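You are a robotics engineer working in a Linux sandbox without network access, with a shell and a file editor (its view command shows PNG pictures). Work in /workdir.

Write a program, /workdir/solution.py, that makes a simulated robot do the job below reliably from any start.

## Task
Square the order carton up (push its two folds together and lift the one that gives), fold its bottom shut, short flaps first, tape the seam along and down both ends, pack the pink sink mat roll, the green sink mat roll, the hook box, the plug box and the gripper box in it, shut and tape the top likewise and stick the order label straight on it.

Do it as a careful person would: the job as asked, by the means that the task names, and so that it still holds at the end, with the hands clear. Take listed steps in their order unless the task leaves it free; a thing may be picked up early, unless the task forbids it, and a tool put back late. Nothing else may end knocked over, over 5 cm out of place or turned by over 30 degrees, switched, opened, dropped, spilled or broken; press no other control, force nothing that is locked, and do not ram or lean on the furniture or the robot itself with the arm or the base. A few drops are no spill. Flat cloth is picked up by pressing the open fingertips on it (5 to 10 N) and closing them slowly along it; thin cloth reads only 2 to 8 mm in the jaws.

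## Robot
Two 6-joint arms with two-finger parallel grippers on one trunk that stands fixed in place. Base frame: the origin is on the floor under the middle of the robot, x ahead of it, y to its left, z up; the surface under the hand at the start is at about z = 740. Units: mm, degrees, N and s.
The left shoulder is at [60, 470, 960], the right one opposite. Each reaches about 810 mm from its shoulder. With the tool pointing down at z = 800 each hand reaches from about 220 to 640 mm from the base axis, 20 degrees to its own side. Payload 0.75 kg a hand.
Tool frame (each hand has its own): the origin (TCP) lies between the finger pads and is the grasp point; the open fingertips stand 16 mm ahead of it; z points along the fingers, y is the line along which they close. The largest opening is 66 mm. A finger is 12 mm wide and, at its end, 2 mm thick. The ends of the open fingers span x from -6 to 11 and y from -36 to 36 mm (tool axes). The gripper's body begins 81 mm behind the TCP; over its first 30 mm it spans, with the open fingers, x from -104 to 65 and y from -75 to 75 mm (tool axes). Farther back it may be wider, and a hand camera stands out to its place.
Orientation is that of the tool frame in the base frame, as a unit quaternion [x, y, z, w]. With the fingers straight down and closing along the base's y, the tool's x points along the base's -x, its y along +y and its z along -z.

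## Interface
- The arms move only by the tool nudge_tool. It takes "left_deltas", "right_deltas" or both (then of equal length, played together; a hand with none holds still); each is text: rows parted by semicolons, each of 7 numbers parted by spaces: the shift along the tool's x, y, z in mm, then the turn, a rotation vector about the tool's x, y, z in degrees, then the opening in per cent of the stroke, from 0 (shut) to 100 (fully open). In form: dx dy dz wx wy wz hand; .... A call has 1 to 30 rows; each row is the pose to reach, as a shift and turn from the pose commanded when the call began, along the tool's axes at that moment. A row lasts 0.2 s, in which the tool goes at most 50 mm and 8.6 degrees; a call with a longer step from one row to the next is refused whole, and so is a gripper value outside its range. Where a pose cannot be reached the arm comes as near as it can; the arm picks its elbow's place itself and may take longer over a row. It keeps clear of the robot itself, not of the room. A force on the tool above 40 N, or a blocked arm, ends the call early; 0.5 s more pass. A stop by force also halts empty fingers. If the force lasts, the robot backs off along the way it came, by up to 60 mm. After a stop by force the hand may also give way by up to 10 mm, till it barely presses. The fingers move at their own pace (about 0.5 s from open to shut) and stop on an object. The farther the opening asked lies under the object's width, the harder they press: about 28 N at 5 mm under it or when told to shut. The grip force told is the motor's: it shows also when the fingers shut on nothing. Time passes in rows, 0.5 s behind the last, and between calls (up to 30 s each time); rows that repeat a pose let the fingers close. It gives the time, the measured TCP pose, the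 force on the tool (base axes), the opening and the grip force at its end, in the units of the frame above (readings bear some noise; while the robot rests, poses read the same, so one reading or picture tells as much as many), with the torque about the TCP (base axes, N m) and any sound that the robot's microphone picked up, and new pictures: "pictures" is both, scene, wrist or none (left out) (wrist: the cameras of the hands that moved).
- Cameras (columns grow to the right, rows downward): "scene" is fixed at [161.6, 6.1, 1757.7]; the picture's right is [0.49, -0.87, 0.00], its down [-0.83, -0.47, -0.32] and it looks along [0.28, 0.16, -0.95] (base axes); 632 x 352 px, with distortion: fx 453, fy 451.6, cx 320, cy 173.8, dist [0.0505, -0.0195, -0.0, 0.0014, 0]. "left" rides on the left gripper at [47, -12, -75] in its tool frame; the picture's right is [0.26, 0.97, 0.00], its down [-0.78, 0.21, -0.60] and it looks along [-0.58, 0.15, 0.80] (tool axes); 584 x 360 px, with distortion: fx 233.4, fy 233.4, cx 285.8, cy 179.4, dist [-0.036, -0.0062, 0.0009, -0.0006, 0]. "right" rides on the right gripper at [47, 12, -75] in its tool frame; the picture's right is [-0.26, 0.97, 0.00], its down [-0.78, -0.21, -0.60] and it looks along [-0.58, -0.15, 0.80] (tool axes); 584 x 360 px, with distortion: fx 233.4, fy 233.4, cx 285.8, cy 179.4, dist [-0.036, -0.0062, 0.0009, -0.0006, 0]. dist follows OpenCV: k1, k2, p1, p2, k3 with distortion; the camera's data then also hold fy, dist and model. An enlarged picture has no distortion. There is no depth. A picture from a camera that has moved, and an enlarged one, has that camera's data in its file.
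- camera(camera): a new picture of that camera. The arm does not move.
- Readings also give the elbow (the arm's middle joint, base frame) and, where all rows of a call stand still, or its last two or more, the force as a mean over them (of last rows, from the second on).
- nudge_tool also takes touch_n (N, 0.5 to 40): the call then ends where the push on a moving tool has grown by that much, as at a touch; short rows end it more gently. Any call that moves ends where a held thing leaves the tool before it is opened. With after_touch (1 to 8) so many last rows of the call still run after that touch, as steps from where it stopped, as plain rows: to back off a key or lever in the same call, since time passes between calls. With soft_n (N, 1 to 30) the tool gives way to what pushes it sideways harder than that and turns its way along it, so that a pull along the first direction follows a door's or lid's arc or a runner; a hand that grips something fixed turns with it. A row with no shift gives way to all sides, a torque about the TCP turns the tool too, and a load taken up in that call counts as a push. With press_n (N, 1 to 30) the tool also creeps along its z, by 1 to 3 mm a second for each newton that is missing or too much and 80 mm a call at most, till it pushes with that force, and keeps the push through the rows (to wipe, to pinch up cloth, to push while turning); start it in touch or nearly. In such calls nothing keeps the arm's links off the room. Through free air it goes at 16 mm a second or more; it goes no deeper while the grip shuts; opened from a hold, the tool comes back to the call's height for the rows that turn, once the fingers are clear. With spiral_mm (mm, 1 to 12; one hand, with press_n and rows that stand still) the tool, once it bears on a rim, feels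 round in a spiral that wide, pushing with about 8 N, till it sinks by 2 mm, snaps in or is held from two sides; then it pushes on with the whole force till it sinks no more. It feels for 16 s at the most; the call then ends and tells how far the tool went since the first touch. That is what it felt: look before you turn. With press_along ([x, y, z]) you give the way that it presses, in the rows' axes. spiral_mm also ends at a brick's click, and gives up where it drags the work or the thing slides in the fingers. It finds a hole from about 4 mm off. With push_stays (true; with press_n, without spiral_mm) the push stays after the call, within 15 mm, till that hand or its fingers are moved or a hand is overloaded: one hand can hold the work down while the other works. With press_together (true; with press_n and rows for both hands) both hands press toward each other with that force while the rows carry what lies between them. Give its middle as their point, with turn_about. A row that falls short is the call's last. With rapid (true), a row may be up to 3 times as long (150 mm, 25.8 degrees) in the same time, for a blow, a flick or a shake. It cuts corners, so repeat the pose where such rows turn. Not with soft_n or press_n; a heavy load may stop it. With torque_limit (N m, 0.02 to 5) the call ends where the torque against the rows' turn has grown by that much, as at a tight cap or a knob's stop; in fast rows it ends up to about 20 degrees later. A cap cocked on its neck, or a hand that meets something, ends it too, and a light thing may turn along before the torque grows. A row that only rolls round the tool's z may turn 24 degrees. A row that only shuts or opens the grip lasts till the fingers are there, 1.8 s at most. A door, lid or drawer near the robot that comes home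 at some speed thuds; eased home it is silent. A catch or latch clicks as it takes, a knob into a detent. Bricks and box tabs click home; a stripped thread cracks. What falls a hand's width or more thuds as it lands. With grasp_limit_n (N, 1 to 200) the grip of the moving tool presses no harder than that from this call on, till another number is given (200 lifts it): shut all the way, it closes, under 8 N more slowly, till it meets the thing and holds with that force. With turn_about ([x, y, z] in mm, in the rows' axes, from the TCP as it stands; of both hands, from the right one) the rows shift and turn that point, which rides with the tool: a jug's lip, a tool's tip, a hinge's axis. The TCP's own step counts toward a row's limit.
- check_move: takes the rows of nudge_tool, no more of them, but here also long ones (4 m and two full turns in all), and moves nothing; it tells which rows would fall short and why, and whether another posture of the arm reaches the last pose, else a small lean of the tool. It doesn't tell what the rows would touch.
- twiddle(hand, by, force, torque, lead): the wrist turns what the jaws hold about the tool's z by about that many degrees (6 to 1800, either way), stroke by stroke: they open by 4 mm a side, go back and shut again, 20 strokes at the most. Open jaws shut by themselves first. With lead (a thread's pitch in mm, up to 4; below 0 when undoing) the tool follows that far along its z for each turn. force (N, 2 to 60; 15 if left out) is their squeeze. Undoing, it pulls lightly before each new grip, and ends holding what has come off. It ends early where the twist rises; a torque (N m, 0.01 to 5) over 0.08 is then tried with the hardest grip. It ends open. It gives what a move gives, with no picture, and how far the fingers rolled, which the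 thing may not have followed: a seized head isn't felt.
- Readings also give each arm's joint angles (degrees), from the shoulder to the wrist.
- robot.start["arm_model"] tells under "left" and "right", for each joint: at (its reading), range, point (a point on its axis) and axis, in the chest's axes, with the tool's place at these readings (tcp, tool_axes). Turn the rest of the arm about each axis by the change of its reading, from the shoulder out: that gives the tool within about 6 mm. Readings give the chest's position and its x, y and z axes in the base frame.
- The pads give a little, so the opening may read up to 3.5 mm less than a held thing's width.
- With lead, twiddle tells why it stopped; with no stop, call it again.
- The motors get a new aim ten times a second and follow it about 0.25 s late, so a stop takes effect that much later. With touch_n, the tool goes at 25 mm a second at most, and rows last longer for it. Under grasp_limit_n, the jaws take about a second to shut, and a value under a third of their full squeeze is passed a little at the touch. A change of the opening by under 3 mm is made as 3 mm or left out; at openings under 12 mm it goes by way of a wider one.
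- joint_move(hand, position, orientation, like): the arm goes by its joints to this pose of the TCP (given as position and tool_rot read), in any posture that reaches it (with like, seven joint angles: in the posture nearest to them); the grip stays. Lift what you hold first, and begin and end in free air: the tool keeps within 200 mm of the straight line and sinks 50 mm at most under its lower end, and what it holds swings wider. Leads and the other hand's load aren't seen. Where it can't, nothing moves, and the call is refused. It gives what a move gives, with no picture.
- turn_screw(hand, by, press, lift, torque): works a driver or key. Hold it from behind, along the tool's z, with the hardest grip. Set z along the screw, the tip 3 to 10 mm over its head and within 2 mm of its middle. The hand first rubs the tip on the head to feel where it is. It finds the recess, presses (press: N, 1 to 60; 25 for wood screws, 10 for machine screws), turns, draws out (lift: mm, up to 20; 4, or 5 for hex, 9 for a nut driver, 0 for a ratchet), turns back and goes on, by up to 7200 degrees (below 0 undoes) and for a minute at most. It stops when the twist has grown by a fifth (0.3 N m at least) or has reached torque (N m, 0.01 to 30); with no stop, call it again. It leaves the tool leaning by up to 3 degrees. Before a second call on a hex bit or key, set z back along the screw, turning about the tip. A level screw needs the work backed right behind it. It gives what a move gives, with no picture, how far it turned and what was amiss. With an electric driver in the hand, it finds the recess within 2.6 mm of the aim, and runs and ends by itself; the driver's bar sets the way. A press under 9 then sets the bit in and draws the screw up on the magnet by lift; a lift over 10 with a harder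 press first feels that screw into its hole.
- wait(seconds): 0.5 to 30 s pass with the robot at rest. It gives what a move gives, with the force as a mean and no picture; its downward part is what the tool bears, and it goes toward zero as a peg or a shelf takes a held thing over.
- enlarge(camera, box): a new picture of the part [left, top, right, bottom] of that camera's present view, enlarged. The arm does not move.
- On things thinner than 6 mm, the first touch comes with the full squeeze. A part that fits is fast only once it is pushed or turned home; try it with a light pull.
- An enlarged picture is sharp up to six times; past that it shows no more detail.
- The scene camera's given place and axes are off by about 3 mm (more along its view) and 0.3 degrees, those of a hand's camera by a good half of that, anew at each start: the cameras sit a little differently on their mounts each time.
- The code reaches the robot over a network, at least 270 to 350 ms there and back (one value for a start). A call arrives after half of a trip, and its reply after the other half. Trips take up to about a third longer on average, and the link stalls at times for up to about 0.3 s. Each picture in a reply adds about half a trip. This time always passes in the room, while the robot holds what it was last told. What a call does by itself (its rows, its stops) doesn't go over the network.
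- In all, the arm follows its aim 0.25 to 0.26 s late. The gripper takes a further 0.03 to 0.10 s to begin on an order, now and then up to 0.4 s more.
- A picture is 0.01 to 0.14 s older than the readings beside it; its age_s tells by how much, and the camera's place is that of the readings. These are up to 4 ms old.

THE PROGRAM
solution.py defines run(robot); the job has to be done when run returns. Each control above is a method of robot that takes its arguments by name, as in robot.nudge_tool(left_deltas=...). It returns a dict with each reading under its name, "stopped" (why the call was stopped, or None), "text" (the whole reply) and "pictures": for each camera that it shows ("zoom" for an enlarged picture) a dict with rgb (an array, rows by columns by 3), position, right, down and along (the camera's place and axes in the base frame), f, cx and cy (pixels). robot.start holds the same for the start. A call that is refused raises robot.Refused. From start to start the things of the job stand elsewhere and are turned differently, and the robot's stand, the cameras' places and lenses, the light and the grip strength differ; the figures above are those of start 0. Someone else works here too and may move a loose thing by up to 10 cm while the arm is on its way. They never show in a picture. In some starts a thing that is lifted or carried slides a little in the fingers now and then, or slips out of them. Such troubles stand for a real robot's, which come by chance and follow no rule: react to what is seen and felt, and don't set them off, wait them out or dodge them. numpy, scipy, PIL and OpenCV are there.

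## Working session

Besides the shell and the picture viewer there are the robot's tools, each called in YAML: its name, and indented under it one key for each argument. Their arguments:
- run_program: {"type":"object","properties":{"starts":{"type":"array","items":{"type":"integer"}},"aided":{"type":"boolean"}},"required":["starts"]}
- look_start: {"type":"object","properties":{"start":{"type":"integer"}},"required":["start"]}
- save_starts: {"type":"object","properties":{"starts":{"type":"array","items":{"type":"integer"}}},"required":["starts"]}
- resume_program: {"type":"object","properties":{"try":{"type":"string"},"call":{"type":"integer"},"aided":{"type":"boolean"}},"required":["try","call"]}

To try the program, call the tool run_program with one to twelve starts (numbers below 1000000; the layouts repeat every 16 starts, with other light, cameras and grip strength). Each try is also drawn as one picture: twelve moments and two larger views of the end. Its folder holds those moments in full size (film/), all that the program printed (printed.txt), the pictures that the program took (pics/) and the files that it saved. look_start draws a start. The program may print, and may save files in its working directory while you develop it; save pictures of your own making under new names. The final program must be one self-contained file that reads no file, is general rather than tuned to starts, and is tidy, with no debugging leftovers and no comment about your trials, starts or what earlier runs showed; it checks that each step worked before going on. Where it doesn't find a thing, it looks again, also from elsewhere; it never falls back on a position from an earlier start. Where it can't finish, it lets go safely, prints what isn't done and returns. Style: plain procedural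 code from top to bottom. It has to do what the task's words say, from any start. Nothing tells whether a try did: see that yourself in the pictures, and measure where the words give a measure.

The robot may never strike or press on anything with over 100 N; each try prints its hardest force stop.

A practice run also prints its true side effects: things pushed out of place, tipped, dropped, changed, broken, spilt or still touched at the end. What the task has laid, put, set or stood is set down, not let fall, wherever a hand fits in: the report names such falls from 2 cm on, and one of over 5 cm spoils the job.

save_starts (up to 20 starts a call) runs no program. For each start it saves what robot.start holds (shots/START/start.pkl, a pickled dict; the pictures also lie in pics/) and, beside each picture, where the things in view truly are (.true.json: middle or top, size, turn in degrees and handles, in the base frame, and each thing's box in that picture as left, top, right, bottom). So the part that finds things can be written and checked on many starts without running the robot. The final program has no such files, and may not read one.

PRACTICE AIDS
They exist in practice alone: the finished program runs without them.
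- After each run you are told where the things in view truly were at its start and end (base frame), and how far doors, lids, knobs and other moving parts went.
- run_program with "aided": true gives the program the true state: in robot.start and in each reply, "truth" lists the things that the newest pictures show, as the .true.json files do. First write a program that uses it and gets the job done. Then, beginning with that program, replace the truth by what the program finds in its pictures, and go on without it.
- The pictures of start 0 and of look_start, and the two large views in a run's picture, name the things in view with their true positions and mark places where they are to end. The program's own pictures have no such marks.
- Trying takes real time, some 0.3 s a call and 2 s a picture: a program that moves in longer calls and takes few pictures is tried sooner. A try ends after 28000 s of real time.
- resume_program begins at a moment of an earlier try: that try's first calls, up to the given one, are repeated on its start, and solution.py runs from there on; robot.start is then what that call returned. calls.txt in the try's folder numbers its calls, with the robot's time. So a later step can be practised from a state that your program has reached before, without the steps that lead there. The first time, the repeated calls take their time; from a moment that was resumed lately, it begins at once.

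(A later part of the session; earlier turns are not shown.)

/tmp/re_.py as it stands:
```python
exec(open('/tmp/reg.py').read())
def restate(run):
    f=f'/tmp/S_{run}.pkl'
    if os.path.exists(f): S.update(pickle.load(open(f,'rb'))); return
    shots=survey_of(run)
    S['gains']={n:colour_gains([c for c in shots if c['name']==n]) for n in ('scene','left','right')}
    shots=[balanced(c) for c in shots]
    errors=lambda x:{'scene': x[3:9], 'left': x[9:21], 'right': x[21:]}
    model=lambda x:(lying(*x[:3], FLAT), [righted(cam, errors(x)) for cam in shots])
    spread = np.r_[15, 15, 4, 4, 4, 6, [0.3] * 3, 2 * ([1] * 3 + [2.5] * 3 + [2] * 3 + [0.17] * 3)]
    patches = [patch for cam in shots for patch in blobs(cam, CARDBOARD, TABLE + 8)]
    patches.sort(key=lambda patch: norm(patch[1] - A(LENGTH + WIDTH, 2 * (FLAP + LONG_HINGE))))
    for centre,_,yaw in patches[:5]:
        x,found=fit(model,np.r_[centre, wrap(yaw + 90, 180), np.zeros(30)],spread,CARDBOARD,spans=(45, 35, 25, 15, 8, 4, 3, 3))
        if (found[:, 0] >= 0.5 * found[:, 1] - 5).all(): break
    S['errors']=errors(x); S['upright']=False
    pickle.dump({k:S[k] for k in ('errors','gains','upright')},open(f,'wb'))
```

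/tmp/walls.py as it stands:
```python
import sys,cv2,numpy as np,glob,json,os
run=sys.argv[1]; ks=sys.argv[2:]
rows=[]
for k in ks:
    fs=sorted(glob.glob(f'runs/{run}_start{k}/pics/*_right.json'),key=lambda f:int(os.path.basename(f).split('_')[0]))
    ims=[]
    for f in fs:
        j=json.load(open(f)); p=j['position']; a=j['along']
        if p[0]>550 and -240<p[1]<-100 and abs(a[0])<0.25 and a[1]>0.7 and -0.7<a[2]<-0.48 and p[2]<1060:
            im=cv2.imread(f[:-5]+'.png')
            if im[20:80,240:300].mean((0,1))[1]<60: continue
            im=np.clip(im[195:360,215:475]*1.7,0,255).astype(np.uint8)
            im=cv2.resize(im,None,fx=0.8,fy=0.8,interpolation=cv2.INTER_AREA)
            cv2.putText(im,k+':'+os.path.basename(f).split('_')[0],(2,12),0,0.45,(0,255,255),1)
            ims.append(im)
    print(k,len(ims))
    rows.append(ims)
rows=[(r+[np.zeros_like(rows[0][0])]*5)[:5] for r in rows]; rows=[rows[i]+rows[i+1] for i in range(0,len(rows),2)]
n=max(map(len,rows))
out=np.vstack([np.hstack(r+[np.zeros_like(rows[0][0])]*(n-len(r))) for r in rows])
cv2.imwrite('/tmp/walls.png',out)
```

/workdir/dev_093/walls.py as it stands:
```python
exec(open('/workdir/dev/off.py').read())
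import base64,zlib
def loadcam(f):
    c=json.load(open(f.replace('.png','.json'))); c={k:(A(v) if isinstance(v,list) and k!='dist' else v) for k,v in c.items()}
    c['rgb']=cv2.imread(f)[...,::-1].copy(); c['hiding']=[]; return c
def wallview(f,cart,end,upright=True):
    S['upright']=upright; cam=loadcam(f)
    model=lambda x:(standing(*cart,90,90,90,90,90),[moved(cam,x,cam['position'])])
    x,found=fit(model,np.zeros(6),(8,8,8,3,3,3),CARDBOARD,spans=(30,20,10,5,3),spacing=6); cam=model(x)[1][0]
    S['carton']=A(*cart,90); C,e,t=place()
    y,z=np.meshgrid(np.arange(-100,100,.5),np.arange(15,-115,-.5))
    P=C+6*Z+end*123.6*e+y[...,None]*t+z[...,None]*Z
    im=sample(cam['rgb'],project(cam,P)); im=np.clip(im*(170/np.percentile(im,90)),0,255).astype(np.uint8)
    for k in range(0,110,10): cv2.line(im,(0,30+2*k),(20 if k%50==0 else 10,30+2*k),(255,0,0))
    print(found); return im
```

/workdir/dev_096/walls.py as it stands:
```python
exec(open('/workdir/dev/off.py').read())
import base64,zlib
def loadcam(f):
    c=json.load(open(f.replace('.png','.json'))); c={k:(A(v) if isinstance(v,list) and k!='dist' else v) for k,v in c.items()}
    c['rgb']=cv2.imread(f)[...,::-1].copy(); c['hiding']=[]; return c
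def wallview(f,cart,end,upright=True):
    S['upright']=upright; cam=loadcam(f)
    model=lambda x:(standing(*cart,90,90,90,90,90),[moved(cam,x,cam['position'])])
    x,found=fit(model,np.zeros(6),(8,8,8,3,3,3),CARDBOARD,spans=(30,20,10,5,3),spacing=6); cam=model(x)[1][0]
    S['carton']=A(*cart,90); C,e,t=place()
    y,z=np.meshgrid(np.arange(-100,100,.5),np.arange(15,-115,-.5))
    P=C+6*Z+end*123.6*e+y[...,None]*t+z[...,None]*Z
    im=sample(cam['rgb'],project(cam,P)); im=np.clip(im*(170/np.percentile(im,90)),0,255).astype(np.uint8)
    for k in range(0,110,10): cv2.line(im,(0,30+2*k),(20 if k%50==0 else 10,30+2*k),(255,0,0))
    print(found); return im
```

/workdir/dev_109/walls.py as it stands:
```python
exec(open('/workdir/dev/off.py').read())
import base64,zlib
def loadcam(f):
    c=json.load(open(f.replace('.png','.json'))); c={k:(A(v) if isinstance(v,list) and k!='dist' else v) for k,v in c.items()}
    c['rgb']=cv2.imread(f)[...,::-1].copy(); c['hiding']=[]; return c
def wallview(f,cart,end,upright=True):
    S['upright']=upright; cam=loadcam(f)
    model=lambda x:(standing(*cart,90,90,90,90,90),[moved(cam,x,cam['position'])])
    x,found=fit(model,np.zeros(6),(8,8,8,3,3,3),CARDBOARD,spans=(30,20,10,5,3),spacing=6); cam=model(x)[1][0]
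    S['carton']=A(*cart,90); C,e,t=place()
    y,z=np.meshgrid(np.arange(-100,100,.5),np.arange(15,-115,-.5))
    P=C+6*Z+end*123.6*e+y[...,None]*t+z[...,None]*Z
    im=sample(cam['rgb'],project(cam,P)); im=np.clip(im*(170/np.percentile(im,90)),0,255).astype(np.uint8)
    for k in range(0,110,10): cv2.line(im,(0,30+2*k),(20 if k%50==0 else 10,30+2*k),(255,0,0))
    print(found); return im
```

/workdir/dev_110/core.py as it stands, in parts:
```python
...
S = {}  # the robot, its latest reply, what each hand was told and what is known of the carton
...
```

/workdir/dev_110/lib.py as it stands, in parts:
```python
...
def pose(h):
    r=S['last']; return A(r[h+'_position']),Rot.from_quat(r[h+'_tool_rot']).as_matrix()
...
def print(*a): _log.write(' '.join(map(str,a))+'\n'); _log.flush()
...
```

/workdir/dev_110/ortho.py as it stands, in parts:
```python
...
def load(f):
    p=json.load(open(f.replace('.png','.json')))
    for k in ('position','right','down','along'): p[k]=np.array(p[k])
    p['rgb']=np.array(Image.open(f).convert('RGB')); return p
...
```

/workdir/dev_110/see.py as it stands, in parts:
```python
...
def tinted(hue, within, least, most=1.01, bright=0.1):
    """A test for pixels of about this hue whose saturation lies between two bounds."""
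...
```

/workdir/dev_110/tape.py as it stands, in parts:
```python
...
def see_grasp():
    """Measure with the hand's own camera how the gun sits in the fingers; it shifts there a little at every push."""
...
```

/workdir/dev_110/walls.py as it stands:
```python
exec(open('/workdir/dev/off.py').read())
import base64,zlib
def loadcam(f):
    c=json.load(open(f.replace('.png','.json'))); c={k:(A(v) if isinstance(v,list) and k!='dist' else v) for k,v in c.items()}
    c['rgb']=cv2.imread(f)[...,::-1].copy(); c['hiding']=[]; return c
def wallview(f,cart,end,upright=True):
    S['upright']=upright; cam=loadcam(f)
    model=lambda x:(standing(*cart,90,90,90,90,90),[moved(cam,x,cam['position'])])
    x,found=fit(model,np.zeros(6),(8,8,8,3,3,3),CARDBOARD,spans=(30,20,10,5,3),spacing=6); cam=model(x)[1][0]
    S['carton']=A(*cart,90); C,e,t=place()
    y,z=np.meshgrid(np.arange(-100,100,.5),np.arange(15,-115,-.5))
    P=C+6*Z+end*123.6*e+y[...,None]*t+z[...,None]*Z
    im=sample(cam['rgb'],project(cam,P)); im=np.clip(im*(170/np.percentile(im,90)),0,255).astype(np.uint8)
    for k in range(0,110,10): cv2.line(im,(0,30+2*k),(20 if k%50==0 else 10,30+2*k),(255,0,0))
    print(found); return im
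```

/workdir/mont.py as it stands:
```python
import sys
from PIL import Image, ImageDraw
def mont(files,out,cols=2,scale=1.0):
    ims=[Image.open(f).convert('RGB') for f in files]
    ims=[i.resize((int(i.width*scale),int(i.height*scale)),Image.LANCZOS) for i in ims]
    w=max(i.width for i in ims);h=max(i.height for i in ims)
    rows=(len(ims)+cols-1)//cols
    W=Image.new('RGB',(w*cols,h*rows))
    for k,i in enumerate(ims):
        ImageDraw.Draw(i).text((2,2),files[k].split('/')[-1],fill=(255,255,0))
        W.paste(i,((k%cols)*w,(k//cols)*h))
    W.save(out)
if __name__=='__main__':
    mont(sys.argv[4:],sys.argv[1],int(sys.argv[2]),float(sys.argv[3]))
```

```bash
cd /workdir; ls runs/111_start139/pics | grep png | sort -V | tr '\n' ' '; sed -n 125,169p runs/111_start139/calls.txt | tr '\n' ';'; cat dev/close.py
```

```text
000_left.png 000_right.png 000_scene.png 004_zoom.png 008_left.png 011_left.png 014_left.png 016_left.png 020_left.png 023_left.png 030_right.png 033_right.png 036_right.png 038_right.png 042_right.png 045_right.png 049_zoom.png 050_scene.png 051_zoom.png 062_zoom.png 098_zoom.png 099_zoom.png 117_zoom.png 135_zoom.png 160_zoom.png 168_zoom.png 190_zoom.png 191_zoom.png 192_left.png 193_right.png 125 303.2 s nudge_tool;126 304.7 s nudge_tool;127 306.7 s nudge_tool;128 308.2 s nudge_tool;129 311.1 s nudge_tool;130 311.5 s enlarge;131 313.4 s nudge_tool;132 315.9 s nudge_tool;133 320.8 s nudge_tool;134 323.1 s nudge_tool;135 324.8 s nudge_tool;136 328.2 s nudge_tool;137 328.6 s enlarge;138 333.5 s nudge_tool;139 335.4 s nudge_tool;140 337.5 s nudge_tool;141 339.8 s nudge_tool;142 342.5 s nudge_tool;143 344.2 s nudge_tool;144 346.5 s nudge_tool;145 350.3 s nudge_tool;146 352.3 s nudge_tool;147 355.3 s nudge_tool;148 357.3 s nudge_tool;149 359.4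 s nudge_tool;150 361.3 s nudge_tool;151 362.8 s nudge_tool;152 364.5 s nudge_tool;153 366.5 s nudge_tool;154 368.6 s nudge_tool;155 369.7 s nudge_tool;156 370.8 s nudge_tool;157 371.2 s enlarge;158 371.9 s enlarge;159 372.4 s camera;160 372.9 s camera;161 377.6 s nudge_tool;162 379.7 s nudge_tool;163 380.8 s nudge_tool;164 385.6 s nudge_tool;165 387.1 s nudge_tool;166 389.0 s nudge_tool;167 390.1 s nudge_tool;168 397.1 s nudge_tool;169 401.6 s nudge_tool;

# ---------------------------------------------------------------- shutting an end

def together(flaps, way, **how):
    return move(**{h: way(f) for h, f in flaps.items()}, **how)


def fold(flaps, peak, rest, pinched=45):
    """Turn pinched flaps part of the way, push them on with one finger, and let them spring back."""
    def pushed(f, angle, off=2):
        lean, tilted = np.interp(angle, (25, 60, 90), (25, 10, 0)), np.interp(angle, (25, 90), (1, 0.6))
        return pushing(f, angle, lean, 100, 66, tilted, off)

    together(flaps, lambda f: [pinching(f, a) for a in np.linspace(15, pinched, 4)], step=10, deg=5, give=0)
    T('p45')
    together(flaps, lambda f: [pinching(f, pinched, 100)], hold=2, give=0)
    for angles in np.array_split(np.r_[25:peak:10, peak], 4):
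        together(flaps, lambda f: [pushed(f, a) for a in angles], step=10, deg=5, give=15)
        T('fold', angles[-1], pic=angles[-1] == peak)
    together(flaps, lambda f: [*[pushed(f, a, 10) for a in range(peak - 20, rest - 11, -10)],
                               up(pushed(f, rest - 10, 10), 30)], step=15)


def withdraw(*hands):
    """Open the fingers, draw them back and park the hands."""
    move(hold=2, give=0, **{h: [at(h, 100)] for h in hands})
    move(step=15, give=0, **{h: [back(at(h), 70)] for h in hands})
    park(*hands)


def take_long_flaps(where):
    """Pinch both long flaps and set the carton square on a spot by them."""
    def long_flaps(C, e, t):
        return {h: flap(C + side * (WIDTH + BOARD) / 2 * t + 4 * Z, side * np.cross(Z, e), -e, 0, 10)
                for h, side in SIDE.items()}

    for _ in range(3):
        both, angle = long_flaps(*place()), -S['carton'][6:].mean()
        move(step=45, **{h: swing(h, up(pinching(f, angle, 100, lean=15), 110)) for h, f in both.items()})
        together(both, lambda f: [up(pinching(f, angle, 100, lean=15), 60)], fix=1)
        together(both, lambda f: [pinching(f, angle, 100, lean=15)], step=15)
        together(both, lambda f: [pinching(f, max(12, angle))], hold=3, give=0)
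        T('pinch', pic=True)
        if all(map(holds_board, HANDS)):
            break
        withdraw(*HANDS)
        look(S['carton'][4:])
    else:
        raise Trouble('the long flaps were missed')
    S['carton'] = A(*where, 90)
    both = long_flaps(*place())
    together(both, lambda f: [pinching(f, max(15, angle))], step=8, hold=1, give=6)
    T('square')
    return both


def flare(where):
    """Bend the long flaps outwards a little, so that a hand fits between them."""
    both = take_long_flaps(where)
    together(both, lambda f: [pinching(f, a) for a in (25, 35, 46, 35, 20)], step=10, deg=5, give=0)
    together(both, lambda f: [pinching(f, 20, 50)], hold=2, give=0)
    together(both, lambda f: [back(pinching(f, 20, 50), 70)], step=15, give=0)
    park(*HANDS)
    look((0, 0, -18, -18))


def spread():
    """Bend the long flaps out of the short flaps' way."""
    fold(take_long_flaps(spot()), 105, 50)
    park(*HANDS)
    look((0, 0, -50, -50))


def shut_short():
    """Crease both short flaps inwards; the hand that is not folding steadies the carton."""
    for _ in range(3):
        C, e, t = place()
        n = np.cross(t, Z)
        near, far = flap(C - 122 * e, n, t, 10, 22), flap(C + 122 * e, -n, -t, 18, 38)
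        start = {'left': pinching(near, 0, 80), 'right': pinching(far, 0, 80, lean=12)}
        flaps(0, 0, -50, -50)
        move(step=45, **{h: swing(h, up(back(start[h], 60), 40)) for h in HANDS})
        move(**{h: [back(start[h], 60)] for h in HANDS}, fix=1)
        move(step=15, **{h: [start[h]] for h in HANDS})
        move(left=[at('left', 0)], right=[pinching(far, 12)], hold=3, give=0)
        T('pinch', pic=True)
        if all(map(holds_board, HANDS)):
            break
        withdraw(*HANDS)
        look((0, 0, -50, -50))
    else:
        raise Trouble('the short flaps were missed')
    flaps(None, 12, -50, -50)
    fold({'left': near}, 122, 70)
    flaps(70, None, -50, -50)
    R = frame(0.5 * n - 0.15 * t - 0.87 * Z, -n)
    go('left', tip(C - 160 * e + 70 * Z, R, 100), tip(C - 140 * e - 15 * Z, R, 100), step=20)
    go('left', tip(C - 124 * e - 15 * Z, R, 100), step=8, give=0)
    fold({'right': far}, 122, 70, 36 if S['upright'] else 45)
    flaps(66, 66, -50, -50)


def hold_short():
    """Hold both short flaps down with the left hand's open fingers between their edges."""
    def between_flaps(x, z):
        return tip(C + x * e + 57 * t + z * Z, turn(e, -5) @ frame(-Z, -t), 100)

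    def aside(x, y, z, lean):
        return tip(C + x * e + y * t + z * Z, frame(sin(lean) * t - cos(lean) * Z, -t), 0)

    C, e, t = look((66, 66, -50, -50))
    far = flap(C + 122 * e, -e, -t, 18, 27)
    go('right', pushing(far, 60, 0, 0, 45, off=22))
    go('right', *[pushing(far, a, 0, 0, 45) for a in (65, 80, 95, 105)], step=10, give=8)
    T('hold')
    flaps(66, 105, -50, -50)
    go('left', up(back(at('left'), 30), 70), between_flaps(-60, 70), between_flaps(-24, 45))
    go('left', between_flaps(-24, 10), between_flaps(-22, -18), step=10, give=5)
    T('near')
    go('left', between_flaps(0, -20), step=6, give=5)
    T('wedge', pic=True)
    flaps(105, 105, -50, -50)
    go('right', aside(85, -55, 20, 25), aside(75, -110, 85, 35), aside(45, -185, 85, 60), step=20)
    T('free')


def shut_long():
    """Fold the long flaps over the short ones, and leave the left hand pressing both down at the seam."""
    for _ in range(3):
        C, e, t = look((100, 100, -50, -50))
        right = flap(C - (WIDTH + BOARD) / 2 * t + 4 * Z, t, -e, 102, 54, -1)
        first = pinching(right, -50, 100, 60, lean=-32)
        above = (first[0] + 60 * flap_way(right, -45), *first[1:])
        go('right', up(above, 20), above)
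        go('right', first, step=12)
        go('right', pinching(right, -42, 0, 60, lean=-32), pinching(right, -32, 0, 60), step=7, hold=2, give=0)
        T('pinch', pic=True)
        if holds_board('right'):
            break
        go('right', at('right', 100), above, up(above, 60), step=12, give=0)
    else:
        raise Trouble('the right long flap was missed')
    flaps(105, 105, -50, None)
    for angles in ((-20, -10, 0), (12, 24, 36), (46, 55)):
        go('right', *[pinching(right, a, 0, 60) for a in angles], step=10, deg=5, give=10)
        T('right', angles[-1])
    flaps(90, 90, -50, 55)
    left = flap(C + (WIDTH + BOARD) / 2 * t + 4 * Z, -t, -e, -20, 28)
    first = pinching(left, -50, 100, 64, lean=-40)
    go('left', up(at('left'), 45), shifted(at('left'), A(0, 30, 90, 0, 0, 0)), step=15)
    go('left', (first[0] + 60 * flap_way(left, -45), *first[1:]))
    go('left', first, step=12)
    T('left -50', pic=True)
    flaps(90, 90, None, 55)
    for angles in ((-50, -40, -30, -20), (-10, 0, 10), (22, 34, 45)):
        go('left', *[pushing(left, a, -30, 100, 62) for a in angles], step=10, deg=5, give=15)
        T('left', angles[-1])
    flaps(90, 90, 65, 65)
    move(left=[pushing(left, 53, -20, 100, 60), pushing(left, 61, -7, 100, 58)],
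         right=[pinching(right, a, 0, 60) for a in (58, 59)], step=8, deg=5, give=20)
    T('65', pic=True)
    grip('right', 25)
    go('right', (at('right')[0] - 38 * e + 8 * Z, at('right')[1]), step=12, give=0)
    go('right', shifted(at('right'), A(0, -150, 70, 0, 0, 0)))
    flaps(90, 90, 90, 90)
    for _ in range(3):
        go('left', tip(C + 15 * e + 6 * Z, frame(sin(30) * e - cos(30) * Z, -e), 100), step=6, give=45)
        T('down')
    look([90] * 4)
```

View /workdir/runs/111_start139/film.png

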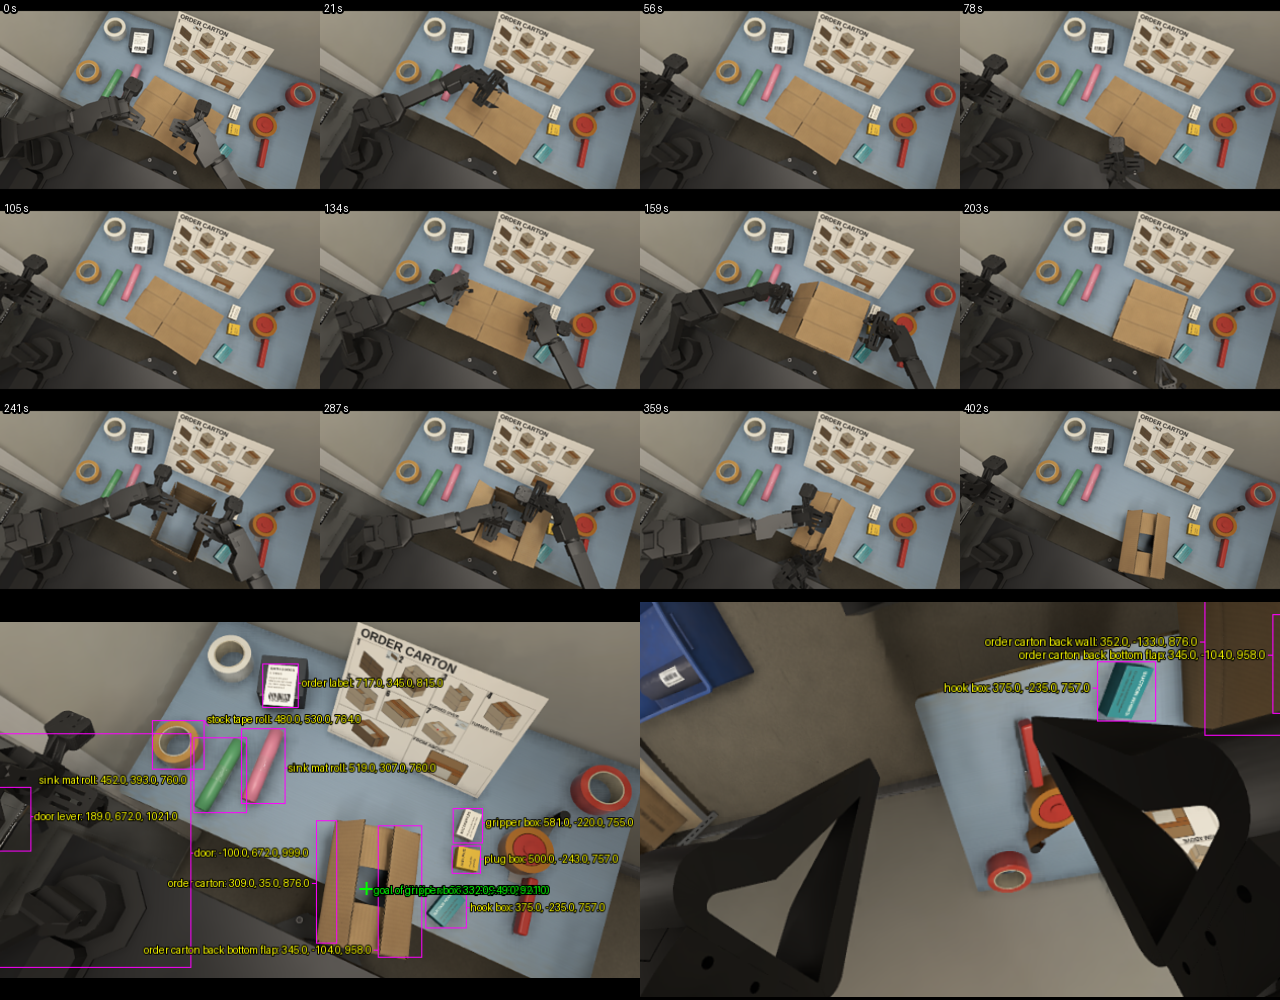

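```bash
cd /workdir/runs/111_start139; ls film; python3 /workdir/mont.py /tmp/m.png 3 0.9 pics/160_zoom.png pics/168_zoom.png film/$(ls film | sort -V | sed -n 11p) pics/190_zoom.png pics/192_left.png pics/193_right.png; sed -n '/^def look/,/^def [a-z_]*(/p' /workdir/dev/*.py | head -0; grep -n "def look" -A32 /workdir/final_110.py | head -60; grep -n "def flap(" -A60 /workdir/final_110.py
```

```text
00_0s.png
01_21s.png
02_56s.png
03_78s.png
04_105s.png
05_134s.png
06_159s.png
07_203s.png
08_241s.png
09_287s.png
10_359s.png
11_402s.png
632:def look(flaps):
633-    """Measure the standing carton, and check that its flaps stand at about these angles."""
634-    seen = measure(standing, np.r_[S['carton'][:4], flaps], (15, 15, 5, 0.3 if S['upright'] else 6) + (10,) * 4)
635-    require(abs(seen[4:] - flaps).max() < 28, 'the flaps do not stand as they should')
636-    return place()
637-
638-
639-def spot():
640-    """Where the carton stands to be shut: x, y and yaw."""
641-    return A(410, -10, -2) if S['upright'] else A(398, -10, 0)
642-
643-
644-# ---------------------------------------------------------------- calibration
645-
646-DOWN = frame(-Z, -X)
647-WORK = A(430, 20, 780)
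648-
649-# Postures of the left arm from which its camera sees the flat carton; the right arm mirrors them.
650-VIEWS = A([[10, 22, 112, -100, 58, -103], [-35, 47, 53, -38, 60, -100], [-78, 36, 66, 30, 68, -57],
651-           [-42, 19, 96, 0, 65, 8], [-65, 3, 122, 70, 44, 74], [-9, 48, 50, -23, 101, 121]])
652-
653-
654-def parking(hand):
655-    """The pose at rest in which the arm hides the least of the table from the scene camera."""
656-    def rest(waist, out, high):
657-        M = turn(Z, waist)
658-        return S['shoulder'][hand] + M @ A(out, -25, high), M @ DOWN, 100
659-
660-    def hidden(place):
661-        covered = first_hit(lens, pixels, arm_solids(hand, *place[:2], 66)) >= 0
662-        return covered @ weights + norm(place[0] - folded[0][0]) / 12000
663-
664-    lens = with_arrays(S['lens'])
--
1782:def look_inside(hand):
1783-    C, e, _ = place()
1784-    go(hand, up(at(hand), max(0, TABLE + 245 - at(hand)[0][2])))
1785-    go(hand, *swing(hand, (A(*C[:2], TABLE + 245) - 70 * e, turn(e, -10 * SIDE[hand]) @ DOWN, 100)), hold=2)
1786-    return view(hand)
1787-
1788-
1789-def showing(name, cam):
1790-    """How much of the article's colour shows inside the carton, as a share of its size."""
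1791-    tint, size, _ = THINGS[name]
1792-    C, e, t = place()
1793-    x, y = np.mgrid[-114:115:3, -78:79:3]
1794-    level = A(*C[:2], TABLE + height(name)) + x[..., None] * e + y[..., None] * t
1795-    return sample(tint(cam['rgb']).astype(np.float32), project(cam, level)).sum() * 9 / size[:2].prod()
1796-
1797-
1798-def pack():
1799-    flare(PACKING_SPOT)
1800-    cam = None
1801-    for name, (hand, *_) in GOODS.items():
1802-        before = showing(name, cam) if cam else 0
1803-        for _ in range(5):
1804-            if pick(name):
1805-                stow(name)
1806-                cam = look_inside(hand)
1807-            grip(hand, max(S['opening'][hand], 50), grasp_limit_n=200)
844:def flap(hinge, inward, along, shift, tilt, camera=1):
845-    """A place on a flap's hinge. There the wrist tilts along the hinge, with its camera ahead (1) or behind (-1)."""
846-    return {'hinge': hinge + shift * along, 'inward': inward, 'along': along, 'tilt': tilt, 'camera': camera}
847-
848-
849-def flap_way(f, angle):
850-    return sin(angle) * f['inward'] + cos(angle) * Z
851-
852-
853-def flap_axes(f, angle, tilted=1):
854-    tilt, way = tilted * f['tilt'], flap_way(f, angle)
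855-    return frame(-cos(tilt) * way - sin(tilt) * f['along'], f['camera'] * (cos(tilt) * f['along'] - sin(tilt) * way))
856-
857-
858-def pinching(f, angle, opening=0, r=62, lean=None):
859-    """The fingers on both sides of the flap."""
860-    return f['hinge'] + r * flap_way(f, angle), flap_axes(f, angle if lean is None else lean), opening
861-
862-
863-def pushing(f, angle, lean, opening, r, tilted=1, off=2):
864-    """The outer fingertip on the flap's outside."""
865-    point = f['hinge'] + r * flap_way(f, angle) + off * flap_way(f, angle - 90)
866-    return tip(point + 0.33 * opening * flap_way(f, lean + 90), flap_axes(f, lean, tilted), opening)
867-
868-
869-def lay_out():
870-    """Slide the flat carton to where both folds are free for the fingers."""
871-    cam, sides = view('scene'), {1: [300], -1: [-240]}
872-    for name in list(THINGS)[:5]:
873-        for place in candidates(name, cam)[:1]:
874-            solids = shape(name, *place)
875-            for x, y, _ in placed(solids, *edge_points(solids, 10)[:2]):
876-                if abs(x - 445) < 140:
877-                    sides[np.sign(place[1])].append(y)
878-    goal = A(445, (min(sides[1]) + max(sides[-1])) / 2, 0)
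879-
880-    def fingers(place, z):
881-        return {h: [tip(A(*place[:2], z) + turn(Z, place[2]) @ (side * 125 * Y), turn(X, -10 * side) @ DOWN, 0)]
882-                for h, side in SIDE.items()}
883-
884-    for _ in range(3):
885-        place = measure(lying, S['carton'], (30, 30, 8, 0.1))[:3]
886-        if (abs(place - goal) < (15, 8, 3)).all():
887-            return
888-        move(step=45, **{h: swing(h, w[0]) for h, w in fingers(place, TABLE + 120).items()})
889-        move(**fingers(place, TABLE + 30))
890-        for h in HANDS:
891-            bear(h, 5 * Z)
892-        move(step=8, give=0, **fingers(place, TABLE + 10))
893-        for way in (goal, goal):
894-            move(step=8, give=12, free=Z, **fingers(way, TABLE + 10))
895-        for h in HANDS:
896-            bear(h)
897-        move(**{h: [(pose(h)[0] + 40 * Z, at(h)[1])] for h in HANDS}, give=0)
898-        S['carton'][:3] = goal
899-        park(*HANDS)
900-
901-
902-def corner(hand):
903-    """The edge of the fingertips on the camera's side."""
904-    p, R = pose(hand)
```

View /tmp/m.png

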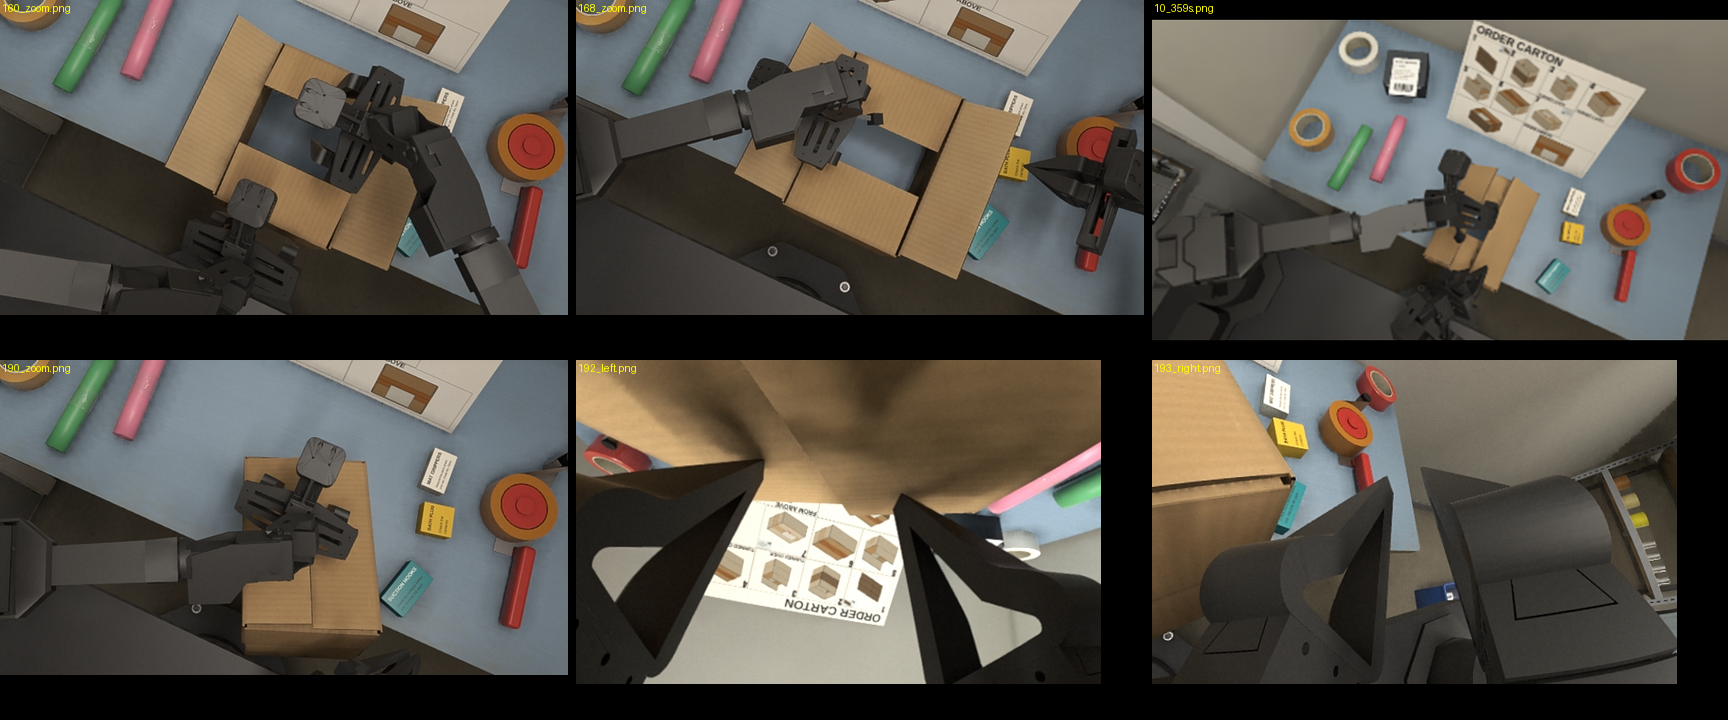

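```bash
cd /workdir/runs/111_start138; ls pics | grep png | sort -V | tail -130 | tr '\n' ' '; ls film
```

```text
1333_right.png 1334_zoom.png 1335_left.png 1336_right.png 1339_right.png 1340_zoom.png 1341_left.png 1344_right.png 1345_zoom.png 1346_left.png 1351_right.png 1353_right.png 1354_zoom.png 1355_left.png 1360_right.png 1362_right.png 1363_zoom.png 1364_left.png 1369_right.png 1371_right.png 1372_zoom.png 1373_left.png 1376_right.png 1389_right.png 1392_zoom.png 1393_zoom.png 1396_right.png 1399_right.png 1410_right.png 1411_zoom.png 1412_left.png 1413_right.png 1416_right.png 1417_zoom.png 1418_left.png 1421_right.png 1422_zoom.png 1423_left.png 1428_right.png 1431_right.png 1432_zoom.png 1433_left.png 1454_right.png 1459_right.png 1462_zoom.png 1466_right.png 1469_right.png 1472_right.png 1475_right.png 1478_right.png 1491_zoom.png 1494_right.png 1497_right.png 1500_right.png 1503_right.png 1506_right.png 1509_zoom.png 1510_zoom.png 1511_zoom.png 1514_zoom.png 1515_zoom.png 1517_right.png 1527_zoom.png 1528_zoom.png 1531_right.png 1534_right.png 1544_right.png 1545_zoom.png 1546_left.png 1547_right.png 1550_right.png 1551_zoom.png 1552_left.png 1555_right.png 1556_zoom.png 1557_left.png 1562_right.png 1564_right.png 1565_zoom.png 1566_left.png 1571_right.png 1573_right.png 1574_zoom.png 1575_left.png 1578_right.png 1583_right.png 1586_zoom.png 1589_right.png 1592_right.png 1595_right.png 1598_right.png 1601_right.png 1616_zoom.png 1619_right.png 1622_right.png 1625_right.png 1628_right.png 1631_right.png 1634_zoom.png 1635_zoom.png 1636_zoom.png 1639_zoom.png 1640_zoom.png 1643_right.png 1646_right.png 1656_right.png 1657_zoom.png 1658_left.png 1659_right.png 1662_right.png 1663_zoom.png 1664_left.png 1667_right.png 1668_zoom.png 1669_left.png 1674_right.png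 1676_right.png 1677_zoom.png 1678_left.png 1684_right.png 1687_right.png 1688_zoom.png 1689_left.png 1713_right.png 1716_zoom.png 1719_right.png 1722_right.png 1725_right.png 1728_right.png 1731_right.png 00_0s.png
01_61s.png
02_156s.png
03_253s.png
04_392s.png
05_753s.png
06_933s.png
07_1279s.png
08_1575s.png
09_1940s.png
10_2647s.png
11_2907s.png
```

View /workdir/runs/111_start138/film.png

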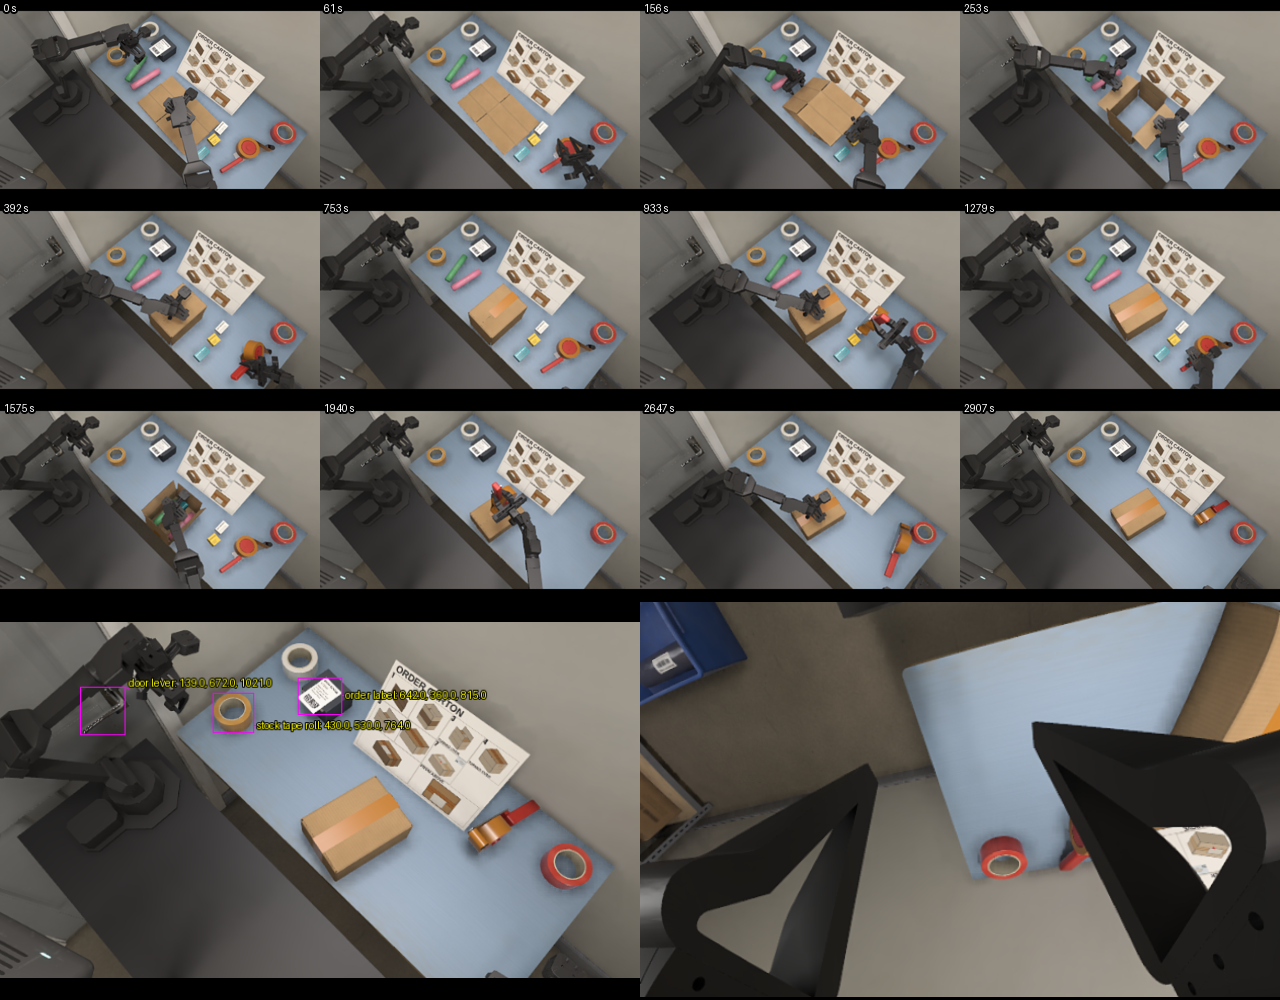

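```bash
cd /workdir; cat > /tmp/gr.py <<'E'
exec(open('/tmp/re_.py').read())
run=sys.argv[1]; restate(run)
S['grasp'],S['gun offset'],S['seat']=np.zeros((3,5))
fs=sorted([os.path.basename(f)[:-4] for f in glob.glob(f'/workdir/runs/{run}/pics/*_right.png')],key=lambda f:int(f.split('_')[0]))
f1=i0=GUN=lambda *x:0
line=[]
for f in fs:
    n=int(f.split('_')[0])
    if n<190: continue
    cam=load(run,f,22); p=pose('right')[0]; R=pose('right')[1]
    im=cam['rgb']; red=tinted(3,13,0.3,bright=0.06)(im[10:80,150:400]).mean()
    if red<0.15 or p[2]<850 or abs(R[2,2])>0.8:
        if line: print(' '.join(line)); line=[]
        S['grasp']=np.zeros(5); continue
    globals()['view']=lambda *a: cam
    see_grasp(); g=S['grasp']
    where='A' if -300<p[1]<-200 else 'H' if p[1]<-300 else ''
    line.append((f'#{n}' if not line or where=='H' else '')+f"{where}[{g[0]:.0f},{g[2]:.0f},{g[3]:.0f}{'' if S['grasp known'] else '?'}|{p[2]-1000:.0f}]")
print(' '.join(line))
E
python3 /tmp/gr.py 111_start138; python3 /tmp/walls.py 111 138 120 >/dev/null; python3 - <<'E'
import cv2,numpy as np,glob,json,os
ims=[]
for k in (138,120,136):
  for f in sorted(glob.glob(f'/workdir/runs/111_start{k}/pics/*_right.json'),key=lambda f:int(os.path.basename(f).split('_')[0])):
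    j=json.load(open(f)); p=j['position']; a=j['along']
    if p[0]>550 and -240<p[1]<-100 and abs(a[0])<0.25 and a[1]>0.7 and -0.7<a[2]<-0.48 and p[2]<1060:
        im=cv2.imread(f[:-5]+'.png'); b=im[20:80,240:300].mean((0,1))
        if b[2]>1.6*b[1]: continue
        im=np.clip(im[195:360,215:475]*1.5,0,255).astype(np.uint8); cv2.putText(im,f'{k}:'+os.path.basename(f).split('_')[0],(2,14),0,0.5,(255,0,0),2); ims.append(im)
while len(ims)%6: ims.append(0*ims[0])
cv2.imwrite('/tmp/walls.png',np.vstack([np.hstack(ims[i:i+6]) for i in range(0,len(ims),6)]))
E
```

```text
#214A[-4,3,8|122] A[-3,3,8|122] [-4,3,8|164] [-4,3,10|80] [-10,3,13|87] [-13,5,12|76] [-15,4,19|93] [-14,3,19|73] [-10,1,23|92] [-9,0,23|71] #259H[-15,7,34|-67]
#311A[-5,3,8|121] A[-7,4,10|121] [-7,3,9|169] [-6,3,9|81] [-13,4,13|87] [-13,4,14|98] [-16,4,19|118] [-15,4,19|114] [-15,4,23|123] [-17,5,24|125] #356H[-18,9,33|-71]
#391A[-4,3,8|122] A[-5,3,8|123] [-4,3,8|166] [-4,3,8|117] [-10,4,13|125] [-11,4,14|112] [-13,3,18|132] [-15,4,19|158] #447H[-9,2,16|-79]
#512A[-8,3,6|120] A[-9,3,7|121] [-8,2,6|169] [-7,2,6|83] [-14,3,11|89] [-15,4,11|98] [-19,5,17|113] [-20,5,17|114] [-15,3,20|118] [-19,5,22|107] #556H[-20,8,29|-69]
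#591A[-7,3,8|120] A[-6,2,7|121] [-5,2,6|168] [-4,2,6|104] [-12,3,13|108] [-12,3,13|114] [-15,4,19|132] [-15,4,19|160] #646H[-11,3,20|-72]
#722A[-5,-0,5|120] A[-6,-0,6|121] [-7,-0,5|161] [-6,-0,5|83] [-9,0,7|87] [-12,1,8|77] [-15,1,10|92] [-15,1,10|101] [-17,0,11|117] [-17,0,11|124] [-17,-1,13|137] [-16,-1,13|132] [-25,3,17|136] [-26,3,17|173] #804H[-25,2,18|-69]
#1121A[-4,2,9|121] A[-4,2,9|121] [-5,2,9|78] [-4,1,8|-3] [-7,2,10|5] [-7,2,10|8] [-11,3,12|27] [-12,3,12|31] [-15,3,14|45] [-15,3,14|73] #1184H[-13,-1,16|-78]
#1257A[-7,3,8|119] A[-8,3,8|120] [-5,2,6|86] [-5,2,6|1] [-12,5,10|10] [-13,5,10|-4] [-12,2,16|16] [-12,3,16|9] [-11,2,23|17] [-10,1,23|-0] #1301H[-14,7,34|-74]
#1333A[-6,4,7|118] A[-5,4,6|119] [-5,3,6|84] [-6,4,6|-0] [-11,4,12|12] [-12,5,12|15] [-12,3,16|31] [-12,3,16|23] [-15,5,21|30] [-17,6,22|34] #1376H[-17,8,26|-65]
#1410A[-7,2,11|122] A[-7,2,11|123] [-6,2,10|84] [-6,2,10|36] [-11,3,12|42] [-13,4,12|75]
#1544A[-9,3,8|123] A[-9,3,8|124] [-9,3,8|85] [-9,3,8|3] [-14,4,15|11] [-14,4,14|15] [-12,2,21|32] [-14,3,22|12]
#1656A[-7,4,9|122] A[-8,4,9|122] [-7,3,8|84] [-6,3,8|17] [-13,4,14|26] [-14,5,14|33] [-11,3,20|48] [-11,3,20|70]
```

View /tmp/walls.png

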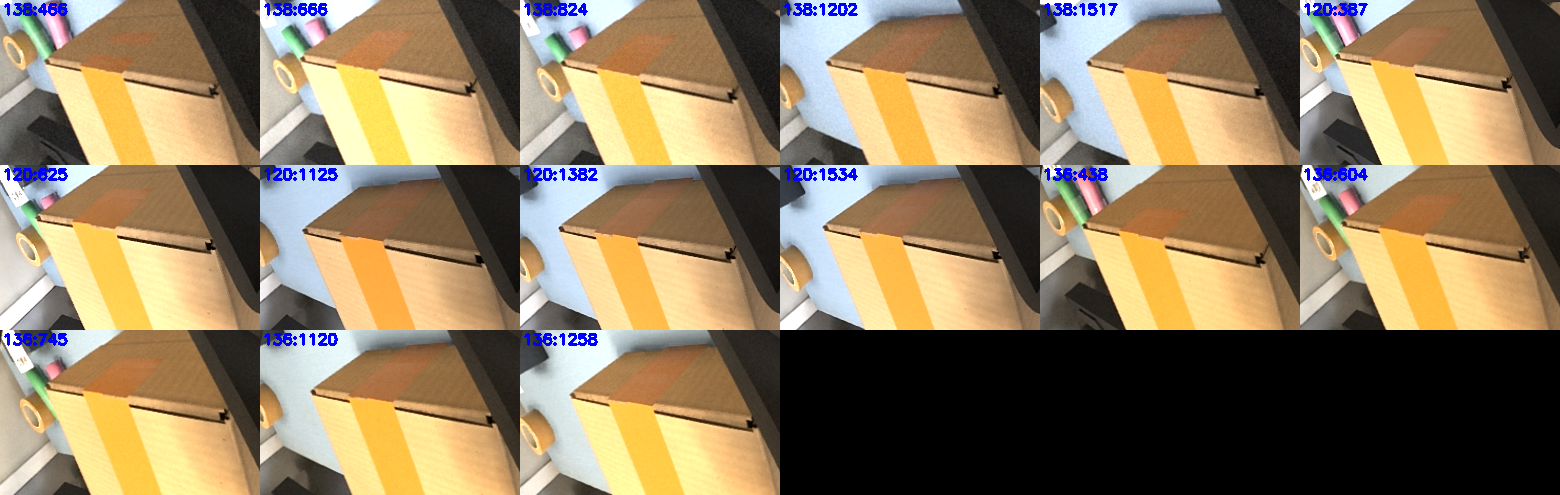

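```bash
cd /workdir/runs/111_start138/pics; python3 /workdir/mont.py /tmp/m.png 4 0.66 1376_right.png 1431_right.png 1432_zoom.png 1454_right.png 1459_right.png 1462_zoom.png 1573_right.png 1574_zoom.png 1578_right.png 1583_right.png 1586_zoom.png 1687_right.png 1688_zoom.png 1713_right.png 1716_zoom.png 1719_right.png; for n in 1454 1459 1578 1583 1713; do python3 -c "import json;j=json.load(open('${n}_right.json'));print($n,j['position'],j['along'])"; done; awk 'NR>1{printf "%s:%.1f%s ", $1, $2-t, substr($4,1,1)} {t=$2}' ../calls.txt | tr ' ' '\n' | awk -F: '($1>1365&&$1<1405)||($1>1505&&$1<1530)||($1>1620&&$1<1655)' | tr '\n' ' '
```

```text
1454 [388.7, -520.3, 973.4] [0.4503, 0.7532, -0.4795]
1459 [383.8, -526.3, 1066.7] [0.4313, 0.7506, -0.5004]
1578 [382.8, -514.4, 984.7] [0.5461, 0.6714, -0.5009]
1583 [380.9, -520.0, 1068.8] [0.5231, 0.6684, -0.5288]
1713 [432.8, -404.5, 1251.5] [0.2212, 0.7261, -0.651]
1366:1.9n 1367:1.5n 1368:1.0n 1369:1.7n 1370:1.0n 1371:1.4n 1372:2.5n 1373:1.1n 1374:1.5n 1375:1.0n 1376:2.1n 1377:1.6n 1378:1.9n 1379:1.9n 1380:2.8n 1381:1.8n 1382:1.6n 1383:1.4n 1384:4.3n 1385:6.5n 1386:0.3c 1387:1.7n 1388:1.0n 1389:1.6n 1390:2.6n 1391:0.3c 1392:1.3n 1393:3.4n 1394:0.3e 1395:1.2n 1396:5.6n 1397:0.3c 1398:1.2n 1399:4.1n 1400:0.3c 1401:1.2n 1402:3.6n 1403:0.3c 1404:1.2n 1506:5.0n 1507:4.7n 1508:0.3c 1509:1.7n 1510:1.1n 1511:1.4n 1512:2.7n 1513:0.2c 1514:1.2n 1515:3.3n 1516:0.3e 1517:1.2n 1518:5.6n 1519:0.3c 1520:1.3n 1521:4.0n 1522:0.3c 1523:1.2n 1524:3.7n 1525:0.3c 1526:1.2n 1527:3.6n 1528:0.3c 1529:1.1n 1621:1.8n 1622:1.3n 1623:1.4n 1624:2.4n 1625:1.1n 1626:1.4n 1627:1.0n 1628:2.1n 1629:1.6n 1630:1.9n 1631:1.9n 1632:3.0n 1633:1.9n 1634:1.6n 1635:1.3n 1636:4.3n 1637:5.5n 1638:1.0n 1639:1.6n 1640:2.7n 1641:0.2c 1642:1.3n 1643:3.8n 1644:0.3e 1645:1.2n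 1646:5.7n 1647:0.3c 1648:1.1n 1649:4.2n 1650:0.3c 1651:1.2n 1652:3.6n 1653:0.3c 1654:1.2n 
```

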